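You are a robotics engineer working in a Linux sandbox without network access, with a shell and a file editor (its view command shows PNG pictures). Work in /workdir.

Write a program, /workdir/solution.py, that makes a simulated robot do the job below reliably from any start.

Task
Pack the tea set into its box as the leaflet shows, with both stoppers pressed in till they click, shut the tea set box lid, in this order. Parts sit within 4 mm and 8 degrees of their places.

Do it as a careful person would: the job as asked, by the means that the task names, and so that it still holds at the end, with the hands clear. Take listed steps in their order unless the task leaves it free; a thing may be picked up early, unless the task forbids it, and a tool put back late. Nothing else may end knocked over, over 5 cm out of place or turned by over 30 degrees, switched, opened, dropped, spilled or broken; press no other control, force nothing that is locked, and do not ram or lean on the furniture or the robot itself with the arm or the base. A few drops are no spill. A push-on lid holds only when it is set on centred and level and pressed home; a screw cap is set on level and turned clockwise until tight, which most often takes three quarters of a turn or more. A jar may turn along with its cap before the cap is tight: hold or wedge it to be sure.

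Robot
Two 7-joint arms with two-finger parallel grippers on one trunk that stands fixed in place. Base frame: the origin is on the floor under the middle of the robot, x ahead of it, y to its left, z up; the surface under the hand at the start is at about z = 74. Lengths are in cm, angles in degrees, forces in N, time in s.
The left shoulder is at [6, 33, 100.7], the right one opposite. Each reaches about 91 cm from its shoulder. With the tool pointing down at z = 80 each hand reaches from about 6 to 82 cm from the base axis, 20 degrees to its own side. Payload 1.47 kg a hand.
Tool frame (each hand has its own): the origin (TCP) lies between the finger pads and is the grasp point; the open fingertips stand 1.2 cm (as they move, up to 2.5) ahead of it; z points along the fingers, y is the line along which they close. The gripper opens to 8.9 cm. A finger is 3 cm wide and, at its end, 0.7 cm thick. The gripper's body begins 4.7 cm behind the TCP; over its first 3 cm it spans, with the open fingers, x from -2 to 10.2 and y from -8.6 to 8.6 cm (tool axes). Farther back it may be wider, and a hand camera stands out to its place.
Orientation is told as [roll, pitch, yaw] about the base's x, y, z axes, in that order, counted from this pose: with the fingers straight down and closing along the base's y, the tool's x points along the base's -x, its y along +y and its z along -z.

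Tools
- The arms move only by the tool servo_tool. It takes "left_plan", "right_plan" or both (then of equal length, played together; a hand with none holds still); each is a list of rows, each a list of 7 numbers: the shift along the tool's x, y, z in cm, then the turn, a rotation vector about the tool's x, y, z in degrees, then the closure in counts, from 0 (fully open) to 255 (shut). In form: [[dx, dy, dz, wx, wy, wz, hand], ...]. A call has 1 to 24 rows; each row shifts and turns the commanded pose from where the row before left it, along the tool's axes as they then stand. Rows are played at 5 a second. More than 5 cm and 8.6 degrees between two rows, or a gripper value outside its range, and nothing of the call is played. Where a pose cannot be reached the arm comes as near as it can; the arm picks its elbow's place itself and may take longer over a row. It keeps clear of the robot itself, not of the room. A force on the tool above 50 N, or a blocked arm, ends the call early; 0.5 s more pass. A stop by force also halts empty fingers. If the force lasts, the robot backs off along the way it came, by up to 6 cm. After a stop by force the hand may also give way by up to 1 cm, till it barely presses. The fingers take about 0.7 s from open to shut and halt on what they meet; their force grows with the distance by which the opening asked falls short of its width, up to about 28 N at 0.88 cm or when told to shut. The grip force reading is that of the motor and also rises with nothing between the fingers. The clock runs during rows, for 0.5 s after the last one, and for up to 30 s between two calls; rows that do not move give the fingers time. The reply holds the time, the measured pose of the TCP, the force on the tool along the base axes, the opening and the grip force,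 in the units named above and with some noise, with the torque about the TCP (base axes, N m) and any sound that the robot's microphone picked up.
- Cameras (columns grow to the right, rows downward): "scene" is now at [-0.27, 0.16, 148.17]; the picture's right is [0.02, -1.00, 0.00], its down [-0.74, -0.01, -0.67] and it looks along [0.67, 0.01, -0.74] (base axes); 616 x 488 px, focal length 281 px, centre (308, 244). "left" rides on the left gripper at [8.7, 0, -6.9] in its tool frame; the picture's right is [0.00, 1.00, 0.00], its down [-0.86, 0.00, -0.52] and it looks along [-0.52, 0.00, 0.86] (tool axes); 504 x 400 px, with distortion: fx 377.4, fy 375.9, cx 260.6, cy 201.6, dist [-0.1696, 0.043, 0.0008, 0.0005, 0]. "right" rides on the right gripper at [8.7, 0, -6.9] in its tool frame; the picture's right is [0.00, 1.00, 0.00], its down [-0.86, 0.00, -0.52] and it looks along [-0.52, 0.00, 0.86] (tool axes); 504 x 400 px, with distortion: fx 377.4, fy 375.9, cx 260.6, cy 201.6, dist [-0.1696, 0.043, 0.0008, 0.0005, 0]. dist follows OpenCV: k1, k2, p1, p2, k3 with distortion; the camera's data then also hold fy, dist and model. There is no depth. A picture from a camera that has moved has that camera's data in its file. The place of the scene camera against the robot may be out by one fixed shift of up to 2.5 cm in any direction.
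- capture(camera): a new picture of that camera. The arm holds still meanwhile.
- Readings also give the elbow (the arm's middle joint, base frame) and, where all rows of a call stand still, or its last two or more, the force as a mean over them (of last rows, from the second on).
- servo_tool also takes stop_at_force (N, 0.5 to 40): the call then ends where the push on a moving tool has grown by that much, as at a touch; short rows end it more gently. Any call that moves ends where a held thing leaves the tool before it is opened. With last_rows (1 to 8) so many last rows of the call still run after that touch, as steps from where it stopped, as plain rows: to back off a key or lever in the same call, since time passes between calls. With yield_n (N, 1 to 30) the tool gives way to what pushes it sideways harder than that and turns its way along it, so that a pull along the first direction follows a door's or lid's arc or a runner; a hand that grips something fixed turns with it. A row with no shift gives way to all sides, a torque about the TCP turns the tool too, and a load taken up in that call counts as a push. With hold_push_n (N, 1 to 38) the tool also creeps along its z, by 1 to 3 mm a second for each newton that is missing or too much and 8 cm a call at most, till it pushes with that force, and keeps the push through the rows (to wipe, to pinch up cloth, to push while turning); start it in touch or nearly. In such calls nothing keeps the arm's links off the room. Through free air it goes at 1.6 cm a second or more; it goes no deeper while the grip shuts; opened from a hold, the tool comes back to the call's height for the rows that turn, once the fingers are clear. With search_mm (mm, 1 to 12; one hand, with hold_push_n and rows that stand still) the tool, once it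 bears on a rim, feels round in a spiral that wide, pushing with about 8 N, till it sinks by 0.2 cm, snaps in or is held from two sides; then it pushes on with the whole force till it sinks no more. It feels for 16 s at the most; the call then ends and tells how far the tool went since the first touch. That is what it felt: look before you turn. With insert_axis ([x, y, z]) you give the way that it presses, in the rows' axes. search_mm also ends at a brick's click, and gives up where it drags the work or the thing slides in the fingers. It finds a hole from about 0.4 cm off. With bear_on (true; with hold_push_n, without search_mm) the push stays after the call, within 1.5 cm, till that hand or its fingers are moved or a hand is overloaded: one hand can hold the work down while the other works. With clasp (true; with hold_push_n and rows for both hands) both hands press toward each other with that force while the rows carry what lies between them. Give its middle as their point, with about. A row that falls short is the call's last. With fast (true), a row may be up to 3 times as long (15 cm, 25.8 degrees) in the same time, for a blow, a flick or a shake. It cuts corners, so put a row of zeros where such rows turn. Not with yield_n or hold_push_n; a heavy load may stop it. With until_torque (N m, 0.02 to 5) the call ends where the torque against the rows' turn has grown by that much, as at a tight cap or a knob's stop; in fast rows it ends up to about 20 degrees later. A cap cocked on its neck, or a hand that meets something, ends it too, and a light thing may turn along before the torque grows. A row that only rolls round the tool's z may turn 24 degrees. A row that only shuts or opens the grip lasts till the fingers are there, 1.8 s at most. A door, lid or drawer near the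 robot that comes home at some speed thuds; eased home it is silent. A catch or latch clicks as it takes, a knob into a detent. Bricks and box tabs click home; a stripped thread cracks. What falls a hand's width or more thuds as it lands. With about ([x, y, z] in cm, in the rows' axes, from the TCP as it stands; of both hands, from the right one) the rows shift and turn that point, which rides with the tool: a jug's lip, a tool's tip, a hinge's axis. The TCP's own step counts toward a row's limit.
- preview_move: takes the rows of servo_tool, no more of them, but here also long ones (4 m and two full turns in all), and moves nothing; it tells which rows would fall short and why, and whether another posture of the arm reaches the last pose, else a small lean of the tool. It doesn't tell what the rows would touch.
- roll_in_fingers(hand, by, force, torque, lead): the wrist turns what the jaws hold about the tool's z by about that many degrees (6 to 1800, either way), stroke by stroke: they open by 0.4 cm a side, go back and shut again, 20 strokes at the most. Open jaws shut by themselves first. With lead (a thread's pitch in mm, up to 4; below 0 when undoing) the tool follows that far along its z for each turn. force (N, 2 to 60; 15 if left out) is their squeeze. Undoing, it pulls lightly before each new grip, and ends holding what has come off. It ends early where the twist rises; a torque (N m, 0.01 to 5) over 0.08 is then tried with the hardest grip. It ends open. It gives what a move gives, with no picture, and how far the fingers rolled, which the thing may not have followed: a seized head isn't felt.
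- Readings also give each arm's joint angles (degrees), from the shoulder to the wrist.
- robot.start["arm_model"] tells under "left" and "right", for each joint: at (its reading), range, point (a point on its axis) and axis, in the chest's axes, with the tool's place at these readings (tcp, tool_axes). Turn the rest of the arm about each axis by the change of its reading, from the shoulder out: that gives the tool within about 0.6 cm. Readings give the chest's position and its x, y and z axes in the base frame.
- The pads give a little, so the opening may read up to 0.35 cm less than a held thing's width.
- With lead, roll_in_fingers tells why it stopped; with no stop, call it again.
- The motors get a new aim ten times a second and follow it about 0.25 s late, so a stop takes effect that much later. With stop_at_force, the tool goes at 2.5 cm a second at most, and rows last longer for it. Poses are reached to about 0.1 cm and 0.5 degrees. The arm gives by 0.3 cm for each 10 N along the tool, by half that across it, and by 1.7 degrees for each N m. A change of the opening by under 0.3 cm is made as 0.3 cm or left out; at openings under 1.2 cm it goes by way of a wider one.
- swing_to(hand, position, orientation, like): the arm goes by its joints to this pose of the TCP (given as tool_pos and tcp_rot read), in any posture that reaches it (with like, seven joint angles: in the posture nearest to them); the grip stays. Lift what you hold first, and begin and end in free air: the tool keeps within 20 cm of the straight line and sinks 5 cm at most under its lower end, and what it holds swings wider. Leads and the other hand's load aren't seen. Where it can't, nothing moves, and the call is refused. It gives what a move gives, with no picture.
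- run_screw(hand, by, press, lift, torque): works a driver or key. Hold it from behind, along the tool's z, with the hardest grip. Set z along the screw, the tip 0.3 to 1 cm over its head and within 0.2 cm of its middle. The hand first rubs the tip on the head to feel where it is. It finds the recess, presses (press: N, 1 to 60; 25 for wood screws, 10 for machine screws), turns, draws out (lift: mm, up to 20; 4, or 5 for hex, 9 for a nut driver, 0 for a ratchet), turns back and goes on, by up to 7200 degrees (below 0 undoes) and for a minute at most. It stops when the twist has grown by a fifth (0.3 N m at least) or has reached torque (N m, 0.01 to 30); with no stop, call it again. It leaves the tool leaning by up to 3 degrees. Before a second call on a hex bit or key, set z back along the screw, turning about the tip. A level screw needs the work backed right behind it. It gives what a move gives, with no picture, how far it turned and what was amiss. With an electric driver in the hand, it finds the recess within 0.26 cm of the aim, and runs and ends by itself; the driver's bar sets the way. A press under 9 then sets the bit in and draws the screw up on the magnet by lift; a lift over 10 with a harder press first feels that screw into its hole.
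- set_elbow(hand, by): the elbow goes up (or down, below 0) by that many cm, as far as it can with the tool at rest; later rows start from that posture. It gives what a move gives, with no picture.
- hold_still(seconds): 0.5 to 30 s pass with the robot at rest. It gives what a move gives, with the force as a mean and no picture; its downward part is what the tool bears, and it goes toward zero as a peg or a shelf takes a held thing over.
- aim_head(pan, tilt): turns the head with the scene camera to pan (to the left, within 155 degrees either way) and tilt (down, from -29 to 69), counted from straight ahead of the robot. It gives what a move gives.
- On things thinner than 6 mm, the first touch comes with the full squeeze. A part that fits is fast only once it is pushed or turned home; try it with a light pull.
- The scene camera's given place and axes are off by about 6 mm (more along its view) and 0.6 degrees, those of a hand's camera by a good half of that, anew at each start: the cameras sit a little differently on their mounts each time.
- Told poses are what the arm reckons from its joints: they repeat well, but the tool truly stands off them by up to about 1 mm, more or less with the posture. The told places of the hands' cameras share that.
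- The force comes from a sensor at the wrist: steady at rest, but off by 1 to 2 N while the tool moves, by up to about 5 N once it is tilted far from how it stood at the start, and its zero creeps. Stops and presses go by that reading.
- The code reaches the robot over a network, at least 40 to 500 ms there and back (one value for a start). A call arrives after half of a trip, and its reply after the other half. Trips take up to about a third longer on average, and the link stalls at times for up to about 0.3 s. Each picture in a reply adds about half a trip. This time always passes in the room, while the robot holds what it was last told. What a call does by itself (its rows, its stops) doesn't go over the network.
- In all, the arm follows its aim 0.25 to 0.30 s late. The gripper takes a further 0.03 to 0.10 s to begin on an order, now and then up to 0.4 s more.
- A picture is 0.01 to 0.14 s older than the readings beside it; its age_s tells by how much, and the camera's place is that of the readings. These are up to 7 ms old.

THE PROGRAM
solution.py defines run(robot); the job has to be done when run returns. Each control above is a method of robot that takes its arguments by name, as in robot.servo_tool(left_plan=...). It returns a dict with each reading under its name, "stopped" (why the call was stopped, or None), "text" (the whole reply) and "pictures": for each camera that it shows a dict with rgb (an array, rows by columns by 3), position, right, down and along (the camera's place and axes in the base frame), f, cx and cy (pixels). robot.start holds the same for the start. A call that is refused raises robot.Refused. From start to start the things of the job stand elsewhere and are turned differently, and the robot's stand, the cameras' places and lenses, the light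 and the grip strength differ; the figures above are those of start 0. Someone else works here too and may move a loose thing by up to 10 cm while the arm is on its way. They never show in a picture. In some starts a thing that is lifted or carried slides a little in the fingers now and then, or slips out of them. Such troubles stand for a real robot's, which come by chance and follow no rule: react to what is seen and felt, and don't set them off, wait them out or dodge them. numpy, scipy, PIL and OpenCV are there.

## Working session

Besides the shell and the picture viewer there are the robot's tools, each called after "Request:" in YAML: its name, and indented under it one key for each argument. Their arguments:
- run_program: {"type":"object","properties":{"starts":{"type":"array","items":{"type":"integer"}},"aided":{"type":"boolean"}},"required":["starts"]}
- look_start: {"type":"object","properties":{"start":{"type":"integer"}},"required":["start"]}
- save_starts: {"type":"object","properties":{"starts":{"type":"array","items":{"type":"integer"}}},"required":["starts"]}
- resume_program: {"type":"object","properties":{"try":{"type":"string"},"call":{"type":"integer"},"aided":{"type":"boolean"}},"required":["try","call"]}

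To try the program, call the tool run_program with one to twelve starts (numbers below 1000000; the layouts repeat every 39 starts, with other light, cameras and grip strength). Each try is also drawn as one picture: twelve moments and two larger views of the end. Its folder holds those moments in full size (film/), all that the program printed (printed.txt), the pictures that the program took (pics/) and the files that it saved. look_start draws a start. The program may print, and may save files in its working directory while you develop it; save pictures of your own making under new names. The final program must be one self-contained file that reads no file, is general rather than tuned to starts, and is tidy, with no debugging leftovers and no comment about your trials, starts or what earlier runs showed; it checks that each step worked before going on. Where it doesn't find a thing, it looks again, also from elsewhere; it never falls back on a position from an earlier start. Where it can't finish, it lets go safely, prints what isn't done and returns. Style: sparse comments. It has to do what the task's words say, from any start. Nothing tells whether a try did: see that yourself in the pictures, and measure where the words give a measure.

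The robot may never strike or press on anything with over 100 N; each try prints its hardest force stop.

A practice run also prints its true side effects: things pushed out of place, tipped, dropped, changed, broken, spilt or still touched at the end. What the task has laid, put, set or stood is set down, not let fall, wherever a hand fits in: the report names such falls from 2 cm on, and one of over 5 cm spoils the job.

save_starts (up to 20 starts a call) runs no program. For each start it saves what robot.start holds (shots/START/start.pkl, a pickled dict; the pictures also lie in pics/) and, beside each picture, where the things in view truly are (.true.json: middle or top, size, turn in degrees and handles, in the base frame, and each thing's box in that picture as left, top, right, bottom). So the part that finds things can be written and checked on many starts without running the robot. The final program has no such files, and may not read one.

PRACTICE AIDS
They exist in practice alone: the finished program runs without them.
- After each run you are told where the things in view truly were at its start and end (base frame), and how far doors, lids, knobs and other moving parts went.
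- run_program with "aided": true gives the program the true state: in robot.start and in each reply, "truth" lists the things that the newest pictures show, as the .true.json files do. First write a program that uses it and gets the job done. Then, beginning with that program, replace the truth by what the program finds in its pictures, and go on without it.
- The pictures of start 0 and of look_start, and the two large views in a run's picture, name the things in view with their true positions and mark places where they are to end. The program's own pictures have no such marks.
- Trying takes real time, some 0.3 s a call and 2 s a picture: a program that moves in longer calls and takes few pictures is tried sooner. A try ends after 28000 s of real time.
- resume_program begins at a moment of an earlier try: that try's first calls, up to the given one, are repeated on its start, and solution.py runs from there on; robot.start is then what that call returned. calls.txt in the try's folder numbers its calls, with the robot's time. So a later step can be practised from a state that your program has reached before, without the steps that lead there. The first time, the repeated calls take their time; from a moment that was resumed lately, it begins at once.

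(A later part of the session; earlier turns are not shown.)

```bash
cd /workdir/dev; cat > tlid5.py <<'E'
from tlid3 import *
for n in map(int,sys.argv[1:]):
    R,p=setup(n);w=p.world;pl=p.planner
    print(np.degrees(p.arms[0].chain.range).T)
    for arm in p.arms:
      for h in (90,-90):
        for angle in (0,24):
            tilts=np.arange(30,91,10)*np.sign(h)
            st=arm.chain.unwound(pinch_states(w.box,angle,grid([h],[0],tilts)))
            with pl.supposing(angle,{}):
                q,ok=arm.chain.solve(st);hr=pl.hand_room(arm,tool_frame(st),TAB_GAPE,None);lr=pl.link_room(arm,q)
            for i in range(0,len(st),2): print(arm.side[0],h,angle,tilts[i],np.degrees(q[i]).round(),ok[i],round(hr[i],2),round(lr[i],1))
E
./py tlid5.py 3; cat /tmp/mock1.txt | cut -c1-200 | tail -n +11
```

```text
[[-175. -116. -175.   -3. -175.  -95. -175.]
 [ 175.  118.  175.  181.  175.  178.  175.]]
l 90 0 30 [ 27.  25.   0. 121. -64.  12.  83.] True -0.3 16.4
l 90 0 50 [ 47.  38.   0. 127.  54. -40. -16.] False -0.01 11.3
l 90 0 70 [ 47.  53.   0. 125.  43. -69.  -1.] False 0.14 6.7
l 90 0 90 [ 46.  72.   0. 111.  42. -92.   2.] False -3.4 4.4
l 90 24 30 [ 29.  16.   0. 120. -36.  21.  56.] True 0.06 19.0
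l 90 24 50 [ 47.  26.   0. 119.  79. -32. -46.] False 0.45 20.1
l 90 24 70 [ 46.  37.   0. 129.  47. -60. -11.] False 0.79 11.5
l 90 24 90 [ 44.  55.   0. 120.  40. -86.  -4.] False 0.7 4.0
l -90 0 -30 [ 27.  25.   0. 121. -64.  12. -97.] True -0.3 16.4
l -90 0 -50 [  47.   38.    0.  127.   54.  -40. -196.] False -0.01 11.3
l -90 0 -70 [  47.   53.    0.  125.   43.  -69. -181.] False -3.4 6.7
l -90 0 -90 [  46.   72.    0.  111.   42.  -92. -178.] False -3.4 4.4
l -90 24 -30 [  29.   16.    0.  120.  -36.   21. -124.] True 0.06 19.0
l -90 24 -50 [  47.   26.    0.  119.   79.  -32. -226.] False 0.45 20.1
l -90 24 -70 [  46.   37.    0.  129.   47.  -60. -191.] False 0.79 11.5
l -90 24 -90 [  44.   55.    0.  120.   40.  -86. -184.] False 0.7 4.0
r 90 0 30 [ 40.  35.   0. 105. -50.  27.  87.] True -0.3 16.3
r 90 0 50 [ 58.  54.   0.  87. 100. -43. -54.] False -0.01 12.0
r 90 0 70 [ 61.  64.   0.  91.  75. -61. -25.] False 0.14 6.6
r 90 0 90 [ 59.  82.   0.  76.  65. -80. -20.] False -3.4 4.2
r 90 24 30 [ 40.  27.   0. 101. -37.  35.  72.] True 0.06 18.4
r 90 24 50 [ 43.  26.   0. 108. -79.  35. 112.] True 0.45 19.1
r 90 24 70 [ 59.  52.   0.  93.  79. -58. -37.] False 0.79 12.1
r 90 24 90 [ 58.  66.   0.  87.  64. -78. -24.] False 0.7 4.1
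r -90 0 -30 [ 40.  35.   0. 105. -50.  27. -93.] True -0.3 16.3
r -90 0 -50 [  58.   54.    0.   87.  100.  -43. -234.] False -0.01 12.0
r -90 0 -70 [  61.   64.    0.   91.   75.  -61. -205.] False -3.4 6.6
r -90 0 -90 [  59.   82.    0.   77.   65.  -80. -200.] False -3.4 4.2
r -90 24 -30 [  40.   27.    0.  101.  -37.   35. -108.] True 0.06 18.4
r -90 24 -50 [ 43.  26.   0. 108. -79.  35. -68.] True 0.45 19.1
r -90 24 -70 [  59.   52.    0.   93.   79.  -58. -217.] False 0.79 12.1
r -90 24 -90 [  57.   66.    0.   87.   64.  -78. -204.] False 0.7 4.1
10 calls 296 pics 61 cpu 45 lid 0  S:tea petx2 | Lr20 | Ll0 | !296 The tea set is packed and the lid is shut.
11 calls 273 pics 59 cpu 35 lid 0  Ll77 | Lr0 | !273 The tea set is packed and the lid is shut.
12 calls 291 pics 63 cpu 44 lid 0  S:black caddyx2 | Lr20 | Lr0 | !291 The tea set is packed and the lid is shut.
13 calls 262 pics 59 cpu 36 lid 0  Ll0 | !262 The tea set is packed and the lid is shut.
```

```bash
cd /workdir/dev; sed -i 's/LID_OPEN, LID_POISED = 108, 77 /LID_OPEN, LID_POISED = 108, 78.3 /' ../src/a_models.py; grep -n LID_POISED ../src/a_models.py; ./tr.sh 029_start42 208 216 170; cat > b2.py <<'E'
def body(pk, w, robot):
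    seat = SEATS[9]
    for i in range(3):
        if w.filling(seat): break
        pk.attempt(pk.fill, seat)
    _print('packed', bool(w.filling(seat)))
E
./py resume.py 029_start42 212 b2.py
```

```text
258:LID_OPEN, LID_POISED = 108, 78.3      # angles at which the lid stands by itself
208 PIC 45 right pack>look>look
 settle box agree 0.99 d [-0.01 -0. 0.03] rot [0. 0. 0.13]
 measure lid rest agree 1.00 d [0.09 -0. -0.04] rot [-0.36 -0.36 -0.]
 ## sits_well ('lid rest', True, ([0.09, -0. , -0.04, -0.36, -0.36, -0.]), ('true', [0.08, -0.24, -0.15], 'yaw', 0, 'tilt', 0, 'box', [0.38, 0.08]))
209 361 r travel>go>swing 0 [68.59 -9. 85.24] [-0.3 14.2 170.1] F [1.2 -0.2 0.1] o 4.32 0.0 
210 363 r travel>go>swing 0 [77.63 -26.9 85.56] [-0.1 31.1 153.8] F [1.3 -1.3 0.4] o 4.32 0.0 
211 365 r travel>go>grip 1 [77.62 -27.03 85.56] [-0.1 31.1 153.8] F [1.4 -1.2 0.3] o 8.88 0.0 
212 PIC 46 right close_up>look>look
 ## note missing | extra 
213 368 r travel>go>grip 1 [77.62 -27.02 85.57] [-0.1 31.1 153.8] F [1.4 -1.2 0.3] o 0.0 22.5 
214 370 r travel>go>swing 0 [81.26 -32.54 80.91] [-0.1 32. -176.7] F [0.7 -0.6 0.3] o 0.0 22.4 
215 373 r <genexpr>>stage>tow>line 11 [81.33 -32.54 78.1] [-0.1 30.4 -176.8] F [1.5 -0.8 1.1] o 0.0 22.8 STOP row 10 (right hand): the force on the tool changed by as muc
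216 375 r fill><genexpr>>stage>tow 6 [78.39 -31.94 77.99] [0. 27.8 -176.5] F [1.2 -0.5 0.5] o 0.0 22.6 
```

Request:
resume_program:
  try: "029_start42"
  call: 212
  aided: true

```text
start 42: the program ran to its end; ended at 411 s after 33 calls; force stops 0; side effects: none; picture: runs/036_start42/film.png
truly, at the start (base frame, cm): tea set box middle [70.0, 4.5, 75.8], turned -94.0 degrees; celadon pot middle [86.0, 35.2, 76.4], turned -88.0 degrees; celadon pot lid middle [68.9, 29.1, 75.4], turned -174.0 degrees; celadon pitcher middle [72.2, -20.6, 76.6], turned 83.0 degrees; celadon strainer middle [78.0, -40.3, 75.2], turned -128.0 degrees; small caddy middle [74.1, 38.5, 76.5], turned -108.0 degrees; small caddy middle [51.4, -30.0, 76.5], turned -132.0 degrees; celadon cup middle [51.5, 43.2, 75.5], turned 24.0 degrees; celadon cup middle [75.5, 30.0, 75.5], turned 177.0 degrees; celadon cup middle [48.0, 27.4, 75.5], turned 100.0 degrees; celadon cup middle [55.6, -20.2, 75.5], turned 75.0 degrees; celadon cup middle [73.2, -29.4, 75.5], turned -53.0 degrees; celadon cup middle [61.8, -34.0, 75.5], turned 179.0 degrees; clay tea pet middle [64.6, 42.2, 75.4], turned 24.0 degrees; clay lid rest middle [52.8, -40.8, 75.3], turned 54.0 degrees; bamboo scoop middle [81.9, -28.5, 74.7], turned -92.0 degrees
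truly, at the end (base frame, cm): tea set box middle [70.0, 4.5, 75.8], turned -94.0 degrees; celadon pot middle [76.2, 7.7, 77.2], turned -94.0 degrees; celadon pot lid middle [76.2, 7.0, 80.0], turned -95.0 degrees; celadon pitcher middle [75.5, -2.0, 77.4], turned -93.0 degrees; celadon strainer middle [75.7, -2.0, 80.2], turned -117.0 degrees; small caddy middle [76.9, 17.7, 77.3], turned -141.0 degrees; small caddy middle [75.0, -9.4, 77.3], turned -135.0 degrees; celadon cup middle [51.5, 43.2, 75.5], turned 24.0 degrees; celadon cup middle [75.5, 30.0, 75.5], turned 177.0 degrees; celadon cup middle [48.0, 27.4, 75.5], turned 100.0 degrees; celadon cup middle [55.6, -20.2, 75.5], turned 75.0 degrees; celadon cup middle [73.2, -29.4, 75.5], turned -53.0 degrees; celadon cup middle [61.8, -34.0, 75.5], turned 179.0 degrees; clay tea pet middle [64.6, 42.2, 75.4], turned 24.0 degrees; clay lid rest middle [68.2, -7.5, 77.5], turned 64.0 degrees; bamboo scoop middle [68.6, 4.1, 77.5], turned -94.0 degrees
packed True
calls 33 pics 8 cpu 4
```

```bash
cd /workdir/dev; ./tr.sh 036_start42 1 40 190; cat /tmp/mock1.txt | cut -c1-200 | tail -n +15
```

```text
1 PIC 0 left _restore>look
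2 PIC 1 right _restore>look
3 368 r travel>go>swing 0 [77.69 -26.86 85.64] [-0.1 31.1 151.6] F [1.6 -1. 0.5] o 8.88 0.1 
4 PIC 2 right close_up>look>look
 ## note missing | extra 
5 370 r travel>go>grip 1 [77.68 -26.86 85.63] [-0.1 31.1 151.6] F [1.5 -1. 0.2] o 0.0 22.9 
6 372 r travel>go>swing 0 [84.1 -32.63 81.17] [0. 34. -176.8] F [1.1 -1.1 0.3] o 0.0 22.6 
7 375 r <genexpr>>stage>tow>line 11 [84.17 -32.55 77.19] [0.2 34. -176.6] F [1.1 -0.6 0.3] o 0.0 23.1 
8 378 r fill><genexpr>>stage>tow 7 [80.2 -32.43 77.23] [-0.1 30.1 -176.8] F [0.9 -0.6 0.7] o 0.0 22.3 
9 380 r <genexpr>>stage>tow>line 4 [80.21 -32.42 80.24] [-0.1 30.1 -176.7] F [1.1 -0.8 0.5] o 0.0 22.4 
10 381 r travel>go>swing 0 [77.85 -29.71 85.61] [0.1 31. -161.7] F [0.6 -0.2 0.] o 0.0 22.8 
11 382 r travel>go>grip 1 [77.86 -29.7 85.6] [0.1 31. -161.7] F [0.8 -0.4 0.1] o 8.88 0.1 
12 PIC 3 right close_up>look>look
 ## note missing | extra 
13 384 r travel>go>grip 1 [77.86 -29.7 85.6] [0.1 31. -161.7] F [0.6 -0.2 0.1] o 4.2 0.2 
14 386 r travel>go>swing 0 [79.17 -28.21 81.47] [0.1 24.2 -110.7] F [-0.5 0.7 0.] o 4.2 0.0 
15 PIC 4 right reach_for>look>look
 judge [('scoop', 0.99, 1.0, [0.16, -0.22])]
 ## reach_for ('scoop', ([79.39, -28.25, 74.]), 69, 'right', ([79.33, -28.42, 77.52, 69.16, 24.]), ([68.29, 3.82, 80.48, 86.85, 24.]), (0.0), ('true', [0.4, -0.07, -0.05], 'yaw', -1, 'tilt',
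16 388 r take>align>line 2 [79.3 -28.42 80.62] [0.1 24.2 -110.8] F [-0.4 0.5 -0.2] o 4.2 0.0 
17 390 r pack>take>line 8 [79.28 -28.45 77.6] [0.1 24.2 -110.8] F [-0.5 0.5 -0.4] o 4.2 0.1 
18 391 r pack>take>grip 1 [79.28 -28.45 77.61] [0.1 24.2 -110.8] F [-0.6 0.9 -0.2] o 3.0 25.1 
19 393 r pack>take>line 5 [79.37 -28.45 81.56] [0.1 24.2 -110.8] F [-0.4 0.6 -0.3] o 3.0 24.6 
20 395 r carry>go>swing 0 [77.77 -20.83 88.82] [0. 24.1 -100.6] F [-0.5 0.8 0.1] o 3.0 24.9 
21 397 r carry>go>swing 0 [68.25 2.54 87.19] [-0.2 23.9 -93.2] F [-0.6 0.5 -0.6] o 3.0 25.7 
22 398 r carry>go>swing 0 [68.23 3.86 84.56] [-0.2 23.9 -93.2] F [-0.2 0.5 -0.2] o 3.0 24.5 
23 PIC 5 right sight_load>look>look
 sight_load scoop agree 0.94 d [-0. -0.02 -0.05] rot [0.01 -0.16 -0.]
 <genexpr> scoop agree 1.00 d [0. -0.04 -0.01] rot [0. -0.08 0.28]
 <genexpr> scoop agree 0.97 d [0. -0.01 -0.] rot [0. -0.07 0.25]
 settle box agree 0.97 d [0.11 0.3 -0.03] rot [0. 0. -0.06]
24 400 r put>align>line 4 [68.47 3.7 81.7] [0.2 24.4 -93.5] F [-0.7 0.8 -0.6] o 3.0 25.0 
25 402 r put>feel_down>line 5 [68.48 3.65 80.87] [0.2 24.6 -93.5] F [-0.3 0.6 1.3] o 3.0 25.3 
 ## feel_down (([0.45, -0.89, 0.]), (0.12))
26 404 r pack>put>line 5 [68.47 3.61 84.59] [0.2 24.3 -93.5] F [-0.7 0.5 -0.4] o 3.0 25.0 
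27 PIC 6 right sight_load>look>look
 sight_load scoop agree 0.97 d [0. 0. 0.02] rot [-0.01 -1.05 0.]
 <genexpr> scoop agree 1.00 d [-0. -0. 0.] rot [-0. -1.26 0.12]
 <genexpr> scoop agree 1.00 d [0. -0. -0.] rot [0. -0.35 0.12]
 settle box agree 0.99 d [-0. -0.02 -0.01] rot [0. 0. -0.03]
28 405 r put>align>line 4 [68.55 3.57 81.68] [0.1 23. -93.5] F [-0.5 0.5 -0.4] o 3.0 25.1 
29 407 r put>feel_down>line 5 [68.57 3.58 80.81] [0.1 23.1 -93.5] F [-0.5 0.4 -0.5] o 3.0 24.9 
 ## feel_down (None, (0.07))
30 408 r put>press_home>line 3 [68.58 3.56 80.57] [0.1 23. -93.5] F [-0.6 0.7 -0.4] o 3.0 24.8 
31 409 r put>release>grip 1 [68.58 3.56 80.58] [0.1 23. -93.5] F [-0.6 0.8 -0.1] o 4.2 0.1 
32 411 r put>release>line 5 [68.58 3.55 84.66] [0.1 23. -93.5] F [-0.2 0.8 -0.3] o 4.2 0.0 
33 PIC 7 right pack>look>look
 settle box agree 0.98 d [-0. 0. -0.01] rot [0. 0. -0.01]
 measure scoop agree 1.00 d [-0.04 0.03 -0.03] rot [-0.22 -0.01 0.07]
 ## sits_well ('scoop', True, ([-0.04, 0.03, -0.03, -0.22, -0.01, 0.07]), ('true', [-0.02, -0.08, -0.16], 'yaw', -1, 'tilt', 0, 'box', [0.1, 0.2]))
14 calls 303 pics 64 cpu 50 lid 0  S:potx2 | Lr20 | S:scoopx2 | hook r -20 | Ll0 | !303 The tea set is packed and the lid is shut.
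15 calls 353 pics 70 cpu 51 lid 0  S:white caddy | S:pot | S:tea petx2 | Ll77x2 | Lr20 | Ll108 | Lr0 | !353 The tea set is packed and the lid is shut.
16 calls 291 pics 62 cpu 46 lid 0  S:pitcherx2 | Ll45 | Ll0 | unreached [36. -1. 79.  0. 40.]x2 | !291 The tea set is packed and the lid is shut.
17 calls 253 pics 59 cpu 34 lid 0  Ll0 | !253 The tea set is packed and the lid is shut.
18 calls 260 pics 60 cpu 35 lid 0  Ll0 | !260 The tea set is packed and the lid is shut.
19 calls 332 pics 65 cpu 42 lid 0  S:pitcherx2 | Ll20 | S:cup | S:lid rest | Ll0 | !332 The tea set is packed and the lid is shut.
```

```bash
cd /workdir/dev; cat show.py pics.py | head -70; ./tr.sh 029_start69 90 100 200; ./py show.py 029_start69 28 29
```

```text
# show.py run idx... : pictures with believed parts drawn
from pics import *
import sys
K={k.name:k for k in KINDS}
P=pics(sys.argv[1]); ims=[]
for i in sys.argv[2:]:
    p=P[int(i)]; c=Canvas(p,1.5); v=mkview(p)
    if p['load']:
        k=K[p['load'][0]]; T=p['tool']@p['load'][1]
        c.dots(v.project(apply(T,np.r_[silhouette(v,k,T),k.inner,k.marks][:,0])),(0,255,0))
    for n,T,s in p['parts']:
        k=K[n]
        if v.depth(T[:3,3])>3: c.dots(v.project(apply(T,np.r_[silhouette(v,k,T),k.inner,k.marks][:,0])),(255,0,255),0.8)
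    ims.append(c.out(i) if p['side']!='scene' else cv2.resize(c.im,(756,600)))
sheet(ims,2)
from load import *
import pickle,glob
def pics(run):
    P=pickle.load(open(glob.glob(f"/workdir/runs/{run}"+("" if "start" in run else "*")+f"/pics.pkl")[0],'rb'))
    for p in P: p['pic']['rgb']=cv2.imdecode(p['pic']['rgb'],1)
    return P
def mkview(p,eye=None):
    v=View(p['pic'],p['balance'] if p['balance'] is not None else (0,0))
    if p['side']!='scene':
        v.mount(p['eye'] if eye is None else eye); b=finger_balls(p['opening']); v.cover_balls(apply(p['tool'],b[:,:3]),b[:,3]+0.4)
    return v
class Canvas:
    def __init__(s,p,k=2): s.k=k; s.im=cv2.resize(p['pic']['rgb'][...,::-1],None,fx=k,fy=k,interpolation=cv2.INTER_CUBIC)
    def dots(s,px,c,r=1):
        for x in np.reshape(px,(-1,2)):
            if np.isfinite(x).all() and abs(x).max()<3000: cv2.circle(s.im,tuple((((x+0.5)*s.k-0.5)*16).round().astype(int).tolist()),int(r*16),c,-1,cv2.LINE_AA,4)
    def out(s,t=''):
        im=np.ascontiguousarray(s.im[::-1,::-1]); cv2.putText(im,str(t),(5,20),0,0.6,(0,0,255),2); return im
def sheet(ims,cols,f='/workdir/dev/v.png'):
    ims=list(ims)
    while len(ims)%cols: ims.append(np.zeros_like(ims[0]))
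    cv2.imwrite(f,np.vstack([np.hstack(ims[i:i+cols]) for i in range(0,len(ims),cols)]))
90 181 r pack>take>grip 1 [64.33 -31.98 80.43] [0. 0. 167.2] F [0.1 -0.1 0.8] o 5.28 28.2 
91 183 r pack>take>line 6 [64.38 -31.99 84.4] [0. 0. 167.3] F [0.2 0.2 -0.1] o 4.16 0.1 STOP row 6 (right hand): the held thing left the tool; the commanded pose is now the
!! Setback: lifting the pitcher was stopped: STOP row 6 (right hand): the held thing left the tool; the commanded pose is now the measured one
92 185 r attempt>recover>line 6 [64.33 -31.97 89.41] [0. 0. 167.3] F [0.2 0.3 -0.1] o 4.16 0.1 
93 187 r travel>go>swing 0 [60.64 -31.11 95.61] [0.3 31.2 166.4] F [0.6 0.1 -0.2] o 4.16 0.1 
94 188 r travel>go>grip 1 [60.71 -31.11 95.59] [0.2 31.2 166.4] F [0.2 0.1 0.1] o 8.9 0.1 
95 PIC 28 right close_up>look>look
 ## note missing pitcher | extra 
96 191 r travel>go>swing 0 [60.73 -30.83 87.54] [0.3 31.1 163.] F [0. 0.2 -0.4] o 8.9 0.1 
97 PIC 29 right close_up>look>look
 ## note missing pitcher | extra 
 ## seek ('pitcher', ([64.42, -32. , 77.97]), [('celadon pitcher', [63.3, -38.2, 76.8], 95)])
98 196 r travel>go>swing 0 [49.47 -43.83 98.56] [0.1 31. -131.4] F [0. 0.3 -0.1] o 8.9 0.2 
99 PIC 30 right survey>look>look
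 ## note missing pitcher | extra 
100 201 r travel>go>swing 0 [82.24 -31.58 93.7] [-0.2 59.8 -125.1] F [0.2 0.1 -0.2] o 8.9 0.0 
```

View /workdir/dev/v.png

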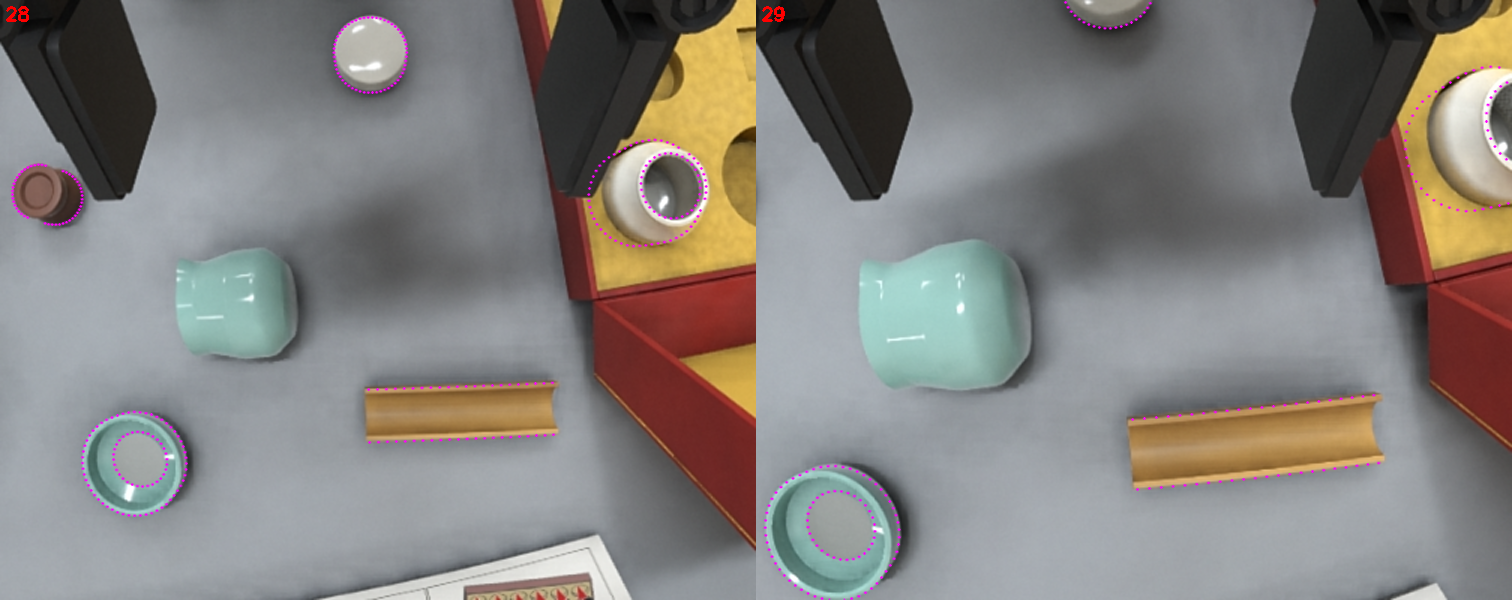

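```bash
cd /workdir/dev; cat ed.py; cat > c8.py <<'E'
from ed import *
# models
sub(A,"""        self.round = self.cloud is None
        if self.round:
            # The upright walls of the black glaze mirror the table, so only what lies above them shows.
            lowest = self.z[self.r == self.radius].max() if self.colour == 'black' else 0
            self.cloud = np.vstack([circle(r, z, 56) for r, z in self.profile if z >= lowest])
""","""        self.round, self.belly = self.cloud is None, self.z[self.r == self.radius].max()
        self.body = np.vstack([circle(r, z, 56) for r, z in self.profile]) if self.round else self.cloud
        # The upright walls of the black glaze mirror the table, so only what lies above them shows.
        self.cloud = self.body[self.body[:, 2] >= self.belly * (self.colour == 'black')]
""")
sub(A,"        self.gape = min(self.width + 1.2, OPEN)\n","")
sub(A,"OPEN = 8.88\n","OPEN = 8.88\nSQUEEZE, LEEWAY = 1.0, 1.2      # by how much the fingers shut past a part's width, and open beyond it\n")
sub(A,"""    @property
    def at(self):
        return self.pose[:3, 3]
""","""    @property
    def at(self):
        return self.pose[:3, 3]

    @property
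    def toppled(self):
        return lean_of(self.pose) > 12

    @property
    def width(self):
        return 2 * self.kind.radius if self.toppled else self.kind.width

    @property
    def gape(self):
        return min(self.width + LEEWAY, OPEN)

    def columns(self):
        \"\"\"The room that it takes up, as upright cylinders (middle of the top, radius).\"\"\"
        if not self.toppled:
            return [(apply(self.pose, (x, 0, top)), r) for x, r, _, top in self.kind.columns]
        points = apply(self.pose, self.kind.body)
        top = np.r_[points[:, :2].mean(0), points[:, 2].max()]
        return [(top, norm((points - top)[:, :2]).max())]
""")
sub(B,"self.read('opening') > max(self.load.kind.width - 0.75, 0.5)","self.read('opening') > self.opening + 0.3")
# world
sub(E,"""            for x, r, _, top in part.kind.columns if part is not ignore else ():
                d = points - apply(part.pose, (x, 0, top))
""","""            for top, r in part.columns() if part is not ignore else ():
                d = points - top
""")
sub(E,"""            for x, r, _, top in part.kind.columns:
                self.bare |= norm(self.cells - apply(part.pose, (x, 0, 0))) < r + 1.5 + 0.5 * top
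""","""            for top, r in part.columns():
                self.bare |= norm((self.cells - top)[:, :2]) < r + 1.5 + 0.5 * (top[2] - TABLE)
""")
sub(E,"""            for x, r, _, _ in other.kind.columns if other is not part else ():
                free &= norm((self.cells - apply(other.pose, (x, 0, 0)))[:, :2]) > r
""","""            for top, r in other.columns() if other is not part else ():
                free &= norm((self.cells - top)[:, :2]) > r
""")
# plan
sub(F,"""def pinch_states(box, angle, options):
    states = np.c_[np.zeros((len(options), 3)), yaw_of(box) + options[:, 0], options[:, 2]]
    R = tool_frame(states)
    return shifted(states, apply(lid_frame(box, angle), TAB) - R[:, :3, 0] * options[:, 1:2]
                   - R[:, :3, 2] * (tip_ahead(TAB_WIDTH) - 0.5))
""","""def pinch(point, heading, width, options):
    \"\"\"States that have the point just behind the fingertips, for options (turn, place across the pad, tilt).\"\"\"
    states = np.c_[np.zeros((len(options), 3)), heading + options[:, 0], options[:, 2]]
    R = tool_frame(states)
    return shifted(states, point - R[:, :3, 0] * options[:, 1:2] - R[:, :3, 2] * (tip_ahead(width) - 0.5))


def pinch_states(box, angle, options):
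    return pinch(apply(lid_frame(box, angle), TAB), yaw_of(box), TAB_WIDTH, options)


def upright_tilt(held):
    \"\"\"The tool's tilt at which a part, given by its pose in the tool frame, stands upright.\"\"\"
    return np.degrees(np.arctan2(held[0, 2], -held[2, 2]))
""")
sub(F,"self.room(arm, lifted, kind.gape, ignore=part)","self.room(arm, lifted, part.gape, ignore=part)")
sub(F,"""    def towing(self, part, arms):
""","""    def righting(self, part, arms, leans=(0, 20, 70, 90)):
        \"\"\"The best way to set a toppled part on its foot or else to lay it within reach, or None.\"\"\"
        kind, axis = part.kind, part.pose[:3, 2]
        options = grid(range(0, 360, 180 if norm(axis[:2]) > 0.15 else 30), (-0.9, 0, 0.9), np.arange(-42, 70, 6))
        grips = pinch(apply(part.pose, UP * kind.belly), bearing(axis), part.width, options)
        places = np.array([(*spot, heading) for spot in self.world.free_spots(part) for heading in range(0, 360, 30)])

        def costs(arm, states, slack):
            gap = np.minimum(*(self.room(arm, shifted(states, UP * h), part.gape, ignore=part) for h in (slack, HOVER)))
            return np.where(gap > 0.1, self.misgivings(arm, states) - np.minimum(gap, 1), np.inf)

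        for lean in leans if len(places) else ():
            ways = []
            for arm in arms:
                takes = arm.chain.unwound(grips)
                for take, taking in zip(takes, costs(arm, takes, 0) + np.abs(options[:, 1]) + 0.02 * np.abs(takes[:, 4] - 12)):
                    held = inverse(tool_frame(take)) @ part.pose
                    tilt = upright_tilt(held) - np.copysign(lean, upright_tilt(held))
                    if taking < np.inf and -44 < tilt < 70 and taking < 1 + min((way.cost for way in ways), default=9):
                        puts = np.c_[0 * places[:, :3], places[:, 3], np.full(len(places), tilt)]
                        poses = tool_frame(puts) @ held
                        body = apply(poses, kind.body[::4])
                        puts = arm.chain.unwound(shifted(puts, places[:, :3] - np.c_[body.mean(1)[:, :2], body[..., 2].min(1)]))
                        outward = (poses[:, :2, 2] * (places[:, :2] - arm.chain.shoulder[:2])).sum(1)
                        cost = (taking + costs(arm, puts, 0.6) + 0.02 * abs(tilt - 12) + 0.05 * outward
                                + norm((puts - take)[:, :4] * [0.04, 0.04, 0, 0.008]))
                        ways += [Way(cost.min(), arm, take, puts[cost.argmin()], 0)] * bool(cost.min() < np.inf)
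            if ways:
                return min(ways, key=lambda way: way.cost)
        return None

    def towing(self, part, arms):
""")
# job
sub(G,"self.travel(way.arm, hover, part.kind.gape)","self.travel(way.arm, hover, part.gape)")
sub(G,"""        arm.grip(max(kind.width - 1.0, 0))
        width = float(arm.read('opening'))
        if not kind.width - 0.6 < width < kind.width + 0.5:
""","""        arm.grip(part.width - SQUEEZE)
        width = float(arm.read('opening'))
        if not part.width - 0.6 < width < part.width + 0.5:
""")
sub(G,"            arm.grip(kind.gape)\n","            arm.grip(part.gape)\n")
sub(G,"np.degrees(np.arctan2(held[0, 2], -held[2, 2]))])","upright_tilt(held)])")
sub(G,"        arm.grip(arm.load.kind.gape)\n","        arm.grip(min(arm.opening + SQUEEZE + LEEWAY, OPEN))\n")
E
./py c8.py; grep -n "kind.gape" ../src/*; cat /tmp/mock1.txt | cut -c1-200 | tail -n +21; ls ../runs
```

```text
def sub(f,a,b,n=1):
    f='/workdir/'+f; s=open(f).read(); assert s.count(a)>=1,(f,a); open(f,'w').write(s.replace(a,b,n))
def cut(f,a,b,new):
    f='/workdir/'+f; s=open(f).read(); i=s.index(a); j=s.index(b,i+1) if b else len(s); open(f,'w').write(s[:i]+new+s[j:])
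A,B,C,D,E,F,G,T='src/a_models.py src/b_arm.py src/c_vision.py src/d_scene.py src/e_world.py src/f_plan.py src/g_job.py dev/trace.py'.split()
20 calls 330 pics 68 cpu 45 lid 0  S:pitcher | S:white stopperx2 | Ll20 | Ll0 | !330 The tea set is packed and the lid is shut.
21 calls 269 pics 60 cpu 54 lid 0  !237 Setback: no free way for the handx2 | Ll0 | !269 The tea set is packed and the lid is shut.
22 calls 308 pics 64 cpu 52 lid 0  S:pot lidx2 | Lr45 | Lr0 | !308 The tea set is packed and the lid is shut.
23 calls 318 pics 66 cpu 50 lid 0  S:white caddyx2 | Ll20 | S:pitcher | Ll0 | !318 The tea set is packed and the lid is shut.
24 calls 257 pics 59 cpu 34 lid 0  Ll0 | !257 The tea set is packed and the lid is shut.
25 calls 182 pics 39 cpu 37 lid 108 LEFT ['scoop', 'tea pet', 'cup', 'cup', 'cup', 'cup', 'cup', 'cup'] S:scoopx7 | Ll20 | stroke r | !180 Setback: the scoop cannot be reachedx4 | !182 Not done: the s
26 calls 265 pics 59 cpu 34 lid 0  Lr77 | Lr0 | !265 The tea set is packed and the lid is shut.
27 calls 311 pics 68 cpu 52 lid 0  S:pitcherx2 | Lr20 | S:cup | Ll0 | !311 The tea set is packed and the lid is shut.
28 calls 266 pics 59 cpu 38 lid 0  Lr0 | !266 The tea set is packed and the lid is shut.
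29 calls 266 pics 60 cpu 40 lid 0  Ll0 | unreached [36. -1. 79.  0. 40.]x2 | !266 The tea set is packed and the lid is shut.
30 calls 275 pics 62 cpu 42 lid 0  S:scoop | hook r -20 | Lr0 | unreached [44.  0. 79. -5. 40.]x2 | !275 The tea set is packed and the lid is shut.
31 calls 309 pics 65 cpu 46 lid 0  S:black stopper | S:pot lidx2 | Lr20 | Ll0 | !309 The tea set is packed and the lid is shut.
32 calls 372 pics 81 cpu 51 lid 0  S:pitcherx2 | Ll20 | Lr20x2 | S:pot lidx2 | Ll0 | !372 The tea set is packed and the lid is shut.
002_start1
004_start0
005_start0
007_start0
008_start24
009_start24
009_start27
010_start0
010_start27
010_start7
011_start10
011_start12
011_start15
011_start19
011_start21
011_start23
011_start25
011_start31
011_start32
011_start33
011_start34
011_start8
012_start27
013_start27
014_start27
015_start27
016_start2
017_start2
018_start2
019_start1
019_start2
020_start0
021_start0
021_start12
021_start2
021_start8
022_start2
022_start33
022_start8
023_start15
023_start3
023_start7
023_start8
024_start12
024_start2
024_start24
024_start33
024_start5
024_start8
025_start33
026_start5
027_start42
027_start44
027_start47
027_start51
027_start53
027_start64
027_start69
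027_start72
028_start53
029_start42
029_start44
029_start48
029_start49
029_start50
029_start53
029_start64
029_start69
030_start42
031_start42
032_start42
033_start50
034_start50
035_start50
036_start42
```

```bash
cd /workdir/dev; cat > c9.py <<'E'
from ed import *
cut(G,"    def close_up(self, point, distance=22):","    def refit_box(",'''    def close_up(self, point, distance=22, besides=()):
        """A picture of a place from near by: from above, or from another side than these views."""
        def effort(arm, state):
            along = (tool_frame(state) @ CAMERA)[:3, 2]
            askew = max((100 * along @ view.pose[:3, 2] for view in besides), default=0.5 * abs(state[4] - 31))
            return norm((state - arm.state) * [1, 1, 1, 0.2, 0.4]) + 4 * askew

        options = [(arm, state) for arm in self.free_arms()
                   for state in self.viewpoints(arm, np.tile(point, (300, 1)), distance)
                   if self.world.in_view(self.imagine(arm, state), point[None])[0]]
        if not options:
            raise Mishap('no hand can get a close look')
        arm, state = min(options, key=lambda option: effort(*option))
        self.travel(arm, state, OPEN)
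        return self.look(arm)

''')
sub(G,"""        self.close_up(part.at)
        for _ in range(4):""","""        world.note(self.close_up(part.at))
        for _ in range(4):""")
sub(G,"""            world.forget(part, 14)
            self.close_up(part.at)
""","""            world.forget(part, 14)
            world.note(self.close_up(part.at))
""")
sub(G,"self.close_up(np.array([*lost.at[:2], TABLE + 2]), distance)","world.note(self.close_up(np.array([*lost.at[:2], TABLE + 2]), distance))")
E
./py c9.py; for r in 029_start48 029_start49 024_start2 024_start24; do grep -n "## reach_for" ../runs/$r/trace.txt | head -1 | cut -c1-80;  grep -B8 -m1 "## reach_for" ../runs/$r/trace.txt | cut -c1-70 | grep -E "^[0-9]"; done; ./py - <<'E'
from data import parts
for n in (9,10,2,24):
    box,P=parts(n);print(n,box['centre'],[(k,[round(x) for x in t['centre'][:2]]) for k,t in P])
E
```

```text
72:  ## reach_for ('white caddy', array([ 58.24, -18.48,  74.  ]), 0, 'right', a
40 96 l survey>travel>go>swing 0 [72.14 47.92 93.62] [  0.2  59.8 118.
41 PIC 17 left attempt>survey>look>look
42 101 l travel>park>go>swing 0 [ 27.91  47.98 112.01] [   0.1   10.  
43 102 r reach_for>travel>go>grip 1 [ 27.99 -48.02 112.01] [ -0.3  10.
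44 105 r reach_for>travel>go>swing 0 [ 58.44 -18.48  83.18] [  0.1  11
45 PIC 18 right pack>reach_for>look>look
68:  ## reach_for ('white caddy', array([ 58.54, -40.14,  74.  ]), 0, 'right', a
37 85 l survey>travel>go>swing 0 [70.21 37.01 93.67] [ -0.1  59.9 105.
38 PIC 16 left attempt>survey>look>look
39 89 l travel>park>go>swing 0 [ 27.95  48.04 112.02] [  -0.1    9.9 -
40 91 r reach_for>travel>go>grip 1 [ 28.04 -48.03 112.  ] [ -0.2   9.9
41 94 r reach_for>travel>go>swing 0 [ 58.62 -40.2   82.84] [  0.1  -0.
42 PIC 17 right pack>reach_for>look>look
81:  ## reach_for ('white caddy', array([ 39.26, -27.62,  74.  ]), 0, 'right', a
46 108 l travel>park>go>swing 0 [ 27.99  48.05 112.01] [   0.2   10.1 
47 110 r survey>travel>go>swing 0 [ 26.13 -16.14  98.58] [   0.2   30.
48 PIC 20 right attempt>survey>look>look
49 113 r reach_for>travel>go>grip 1 [ 26.15 -16.16  98.62] [   0.1   3
50 116 r reach_for>travel>go>swing 0 [ 39.26 -27.72  82.85] [  0.1  -0
51 PIC 21 right pack>reach_for>look>look
71:  ## reach_for ('white caddy', array([ 35.72, -30.79,  74.  ]), 0, 'right', a
40 108 r survey>travel>go>swing 0 [28.6  -7.97 98.58] [   0.1   31.1 -
41 PIC 17 right attempt>survey>look>look
42 111 r reach_for>travel>go>grip 1 [28.6  -7.95 98.59] [   0.1   31. 
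43 113 r reach_for>travel>go>swing 0 [ 35.69 -30.76  82.91] [  0.    0
44 PIC 18 right pack>reach_for>look>look
9 [57.5, 14.1, 75.8] [('black caddy', [39, 31]), ('white caddy', [58, -18]), ('pot', [70, 50]), ('pot lid', [49, 38]), ('pitcher', [62, -10]), ('strainer', [56, -34]), ('cup', [40, 41]), ('cup', [40, 21]), ('cup', [80, 35]), ('cup', [38, -6]), ('cup', [54, -11]), ('cup', [40, 8]), ('pet', [56, 43]), ('rest', [49, -18]), ('scoop', [70, -24])]
10 [51.8, 8.2, 75.8] [('black caddy', [81, 39]), ('white caddy', [59, -40]), ('black stopper', [66, 31]), ('white stopper', [69, -36]), ('pot', [66, 42]), ('pot lid', [56, 35]), ('pitcher', [64, -17]), ('strainer', [61, -30]), ('cup', [49, 33]), ('cup', [58, 46]), ('cup', [40, 35]), ('cup', [50, -17]), ('cup', [42, -27]), ('cup', [41, -19]), ('rest', [52, -33]), ('scoop', [74, -15]), ('pet', [74, 22])]
2 [46.8, -1.5, 75.8] [('black caddy', [47, 30]), ('white caddy', [39, -28]), ('pot', [66, 36]), ('pot lid', [45, 22]), ('pitcher', [50, -27]), ('strainer', [55, -38]), ('cup', [64, 23]), ('cup', [34, 27]), ('cup', [30, 11]), ('cup', [30, -14]), ('cup', [40, -48]), ('cup', [44, -38]), ('pet', [32, 36]), ('rest', [33, -39]), ('scoop', [62, -33])]
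24 [62.7, 1.0, 75.8] [('black caddy', [48, 34]), ('white caddy', [36, -31]), ('pot', [61, 32]), ('pot lid', [42, 6]), ('pitcher', [27, -12]), ('strainer', [59, -27]), ('cup', [37, 25]), ('cup', [27, 25]), ('cup', [26, 34]), ('cup', [38, -19]), ('cup', [25, -33]), ('cup', [33, 1]), ('pet', [43, 14]), ('rest', [24, -2]), ('scoop', [56, -45])]
```

```bash
cd /workdir/dev; cat > b3.py <<'E'
def topple(pk, w, robot, part, lean):
    Part.toppled = property(lambda s: s is part or lean_of(s.pose) > 12)
    way = pk.planner.righting(part, pk.arms, (lean,))
    if way is None: return _print(part.kind.name, 'no way')
    arm = way.arm
    pk.travel(arm, shifted(way.take, UP * HOVER), part.gape); pk.take(part, way); pk.carry(way)
    arm.line(shifted(way.put, UP * 1.5), 1.0); arm.line(way.put, 0.25, stop_at_force=3)
    part.pose = arm.pose @ arm.load.pose; pk.release(arm, part); arm.line(shifted(arm.state, UP * 5))
    Part.toppled = property(lambda s: lean_of(s.pose) > 12)
    return part.columns()[0][0] * [1, 1, 0] + UP * (TABLE + 2)
def body(pk, w, robot):
    _LIMIT['prints'] = 30
    for kind, lean in ((WHITE_CADDY, 90), (BLACK_CADDY, 90), (PITCHER, 90), (REST, 90), (CUP, 105), (WHITE_STOPPER, 105), (BLACK_STOPPER, 80), (STRAINER, 100), (POT_LID, 100), (PET, 90), (POT, 90), (CUP, 80)):
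        def step():
            part = [p for p in w.loose(kind) if not p.toppled][0]
            at = topple(pk, w, robot, part, lean)
            if at is None: return
            views = [pk.close_up(at, 30)]; n = len(_PICS) - 1
            for _ in range(2): views.append(pk.close_up(at, 20, views))
            t = min(robot.truth, key=lambda t: norm(np.array(t['centre']) - at))
            _print(kind.name, n, at.round(1), t['name'], t['centre'], t['tilt'])
        pk.attempt(step)
E
./py resume.py 029_start48 41 b3.py
```

```text
(no output)
```

Request:
resume_program:
  try: "029_start48"
  call: 41
  aided: true

```text
start 48: the program ran to its end; ended at 477 s after 204 calls; force stops 0; side effects: none; picture: runs/037_start48/film.png
truly, at the start (base frame, cm): tea set box middle [57.5, 14.1, 75.8], turned -84.0 degrees; celadon pot middle [69.9, 49.6, 76.4], turned -159.0 degrees; celadon pot lid middle [48.7, 38.5, 75.4], turned 166.0 degrees; celadon pitcher middle [62.3, -10.3, 76.6], turned -85.0 degrees; celadon strainer middle [55.5, -34.0, 75.2], turned -69.0 degrees; small caddy middle [39.0, 30.7, 76.5], turned 64.0 degrees; small caddy middle [58.3, -18.5, 76.5], turned 2.0 degrees; celadon cup middle [40.2, 41.1, 75.5], turned 11.0 degrees; celadon cup middle [39.7, 21.0, 75.5], turned 81.0 degrees; celadon cup middle [79.5, 34.6, 75.5], turned -143.0 degrees; celadon cup middle [38.3, -6.0, 75.5], turned -56.0 degrees; celadon cup middle [53.7, -10.7, 75.5], turned 103.0 degrees; celadon cup middle [40.1, 7.9, 75.5], turned 90.0 degrees; clay tea pet middle [56.2, 43.4, 75.4], turned -117.0 degrees; clay lid rest middle [48.6, -18.4, 75.3], turned 151.0 degrees; bamboo scoop middle [70.3, -24.4, 74.7], turned 96.0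 degrees
truly, at the end (base frame, cm): tea set box middle [57.5, 14.1, 75.8], turned -84.0 degrees; celadon pot middle [67.3, 45.6, 76.4], turned -92.0 degrees; celadon pot lid middle [48.7, 38.5, 75.4], turned 166.0 degrees; celadon strainer middle [44.2, -2.1, 75.2], turned -112.0 degrees; small caddy middle [85.2, 49.7, 76.7], turned 120.0 degrees; small caddy middle [44.2, -24.8, 76.7], turned 180.0 degrees; celadon cup middle [40.2, 41.1, 75.5], turned 11.0 degrees; celadon cup middle [41.9, 14.0, 75.5], turned 68.0 degrees; celadon cup middle [79.5, 34.6, 75.5], turned -143.0 degrees; celadon cup middle [38.3, -6.0, 75.5], turned -56.0 degrees; celadon cup middle [53.7, -10.7, 75.5], turned 103.0 degrees; celadon cup middle [49.9, 46.7, 75.5], turned -7.0 degrees; clay tea pet middle [37.7, 34.7, 75.9], turned 129.0 degrees; clay lid rest middle [48.6, -18.4, 75.3], turned 151.0 degrees; caddy stopper middle [60.0, 52.1, 76.0], turned -34.0 degrees; caddy stopper middle [46.5, -33.6, 75.1], turned -111.0 degrees
white caddy 2 [ 44. -25.  76.] small caddy [44.2, -24.8, 76.7] 90
black caddy 5 [85. 50. 76.] small caddy [85.2, 49.7, 76.7] 90
pitcher 8 [ 64.  -24.9  76. ] celadon pitcher [62.9, -24.7, 76.8] 95
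lid rest no way
cup 11 [46.2 44.1 76. ] celadon cup [49.9, 46.7, 75.5] 0
white stopper no way
black stopper 14 [61. 52. 76.] celadon pot [69.9, 49.6, 76.4] 0
strainer 17 [40.   1.1 76. ] celadon strainer [44.2, -2.1, 75.2] 0
pot lid no way
tea pet 20 [38.  35.1 76. ] clay tea pet [37.7, 34.7, 75.9] 101
pot 23 [72.1 46.9 76. ] celadon pot [67.3, 45.6, 76.4] 0
cup 26 [39.1 13.9 76. ] celadon cup [41.9, 14.0, 75.5] 0
calls 202 pics 29 cpu 24
```

```bash
cd /workdir/dev; cat > grid.py <<'E'
from pics import *
import sys
P=pics(sys.argv[1]);sheet([Canvas(P[int(i)],0.8).out(i) for i in sys.argv[2:]],3)
E
./py grid.py 037 2 3 4 5 6 7 14 15 16 20 21 22
```

```text
(no output)
```

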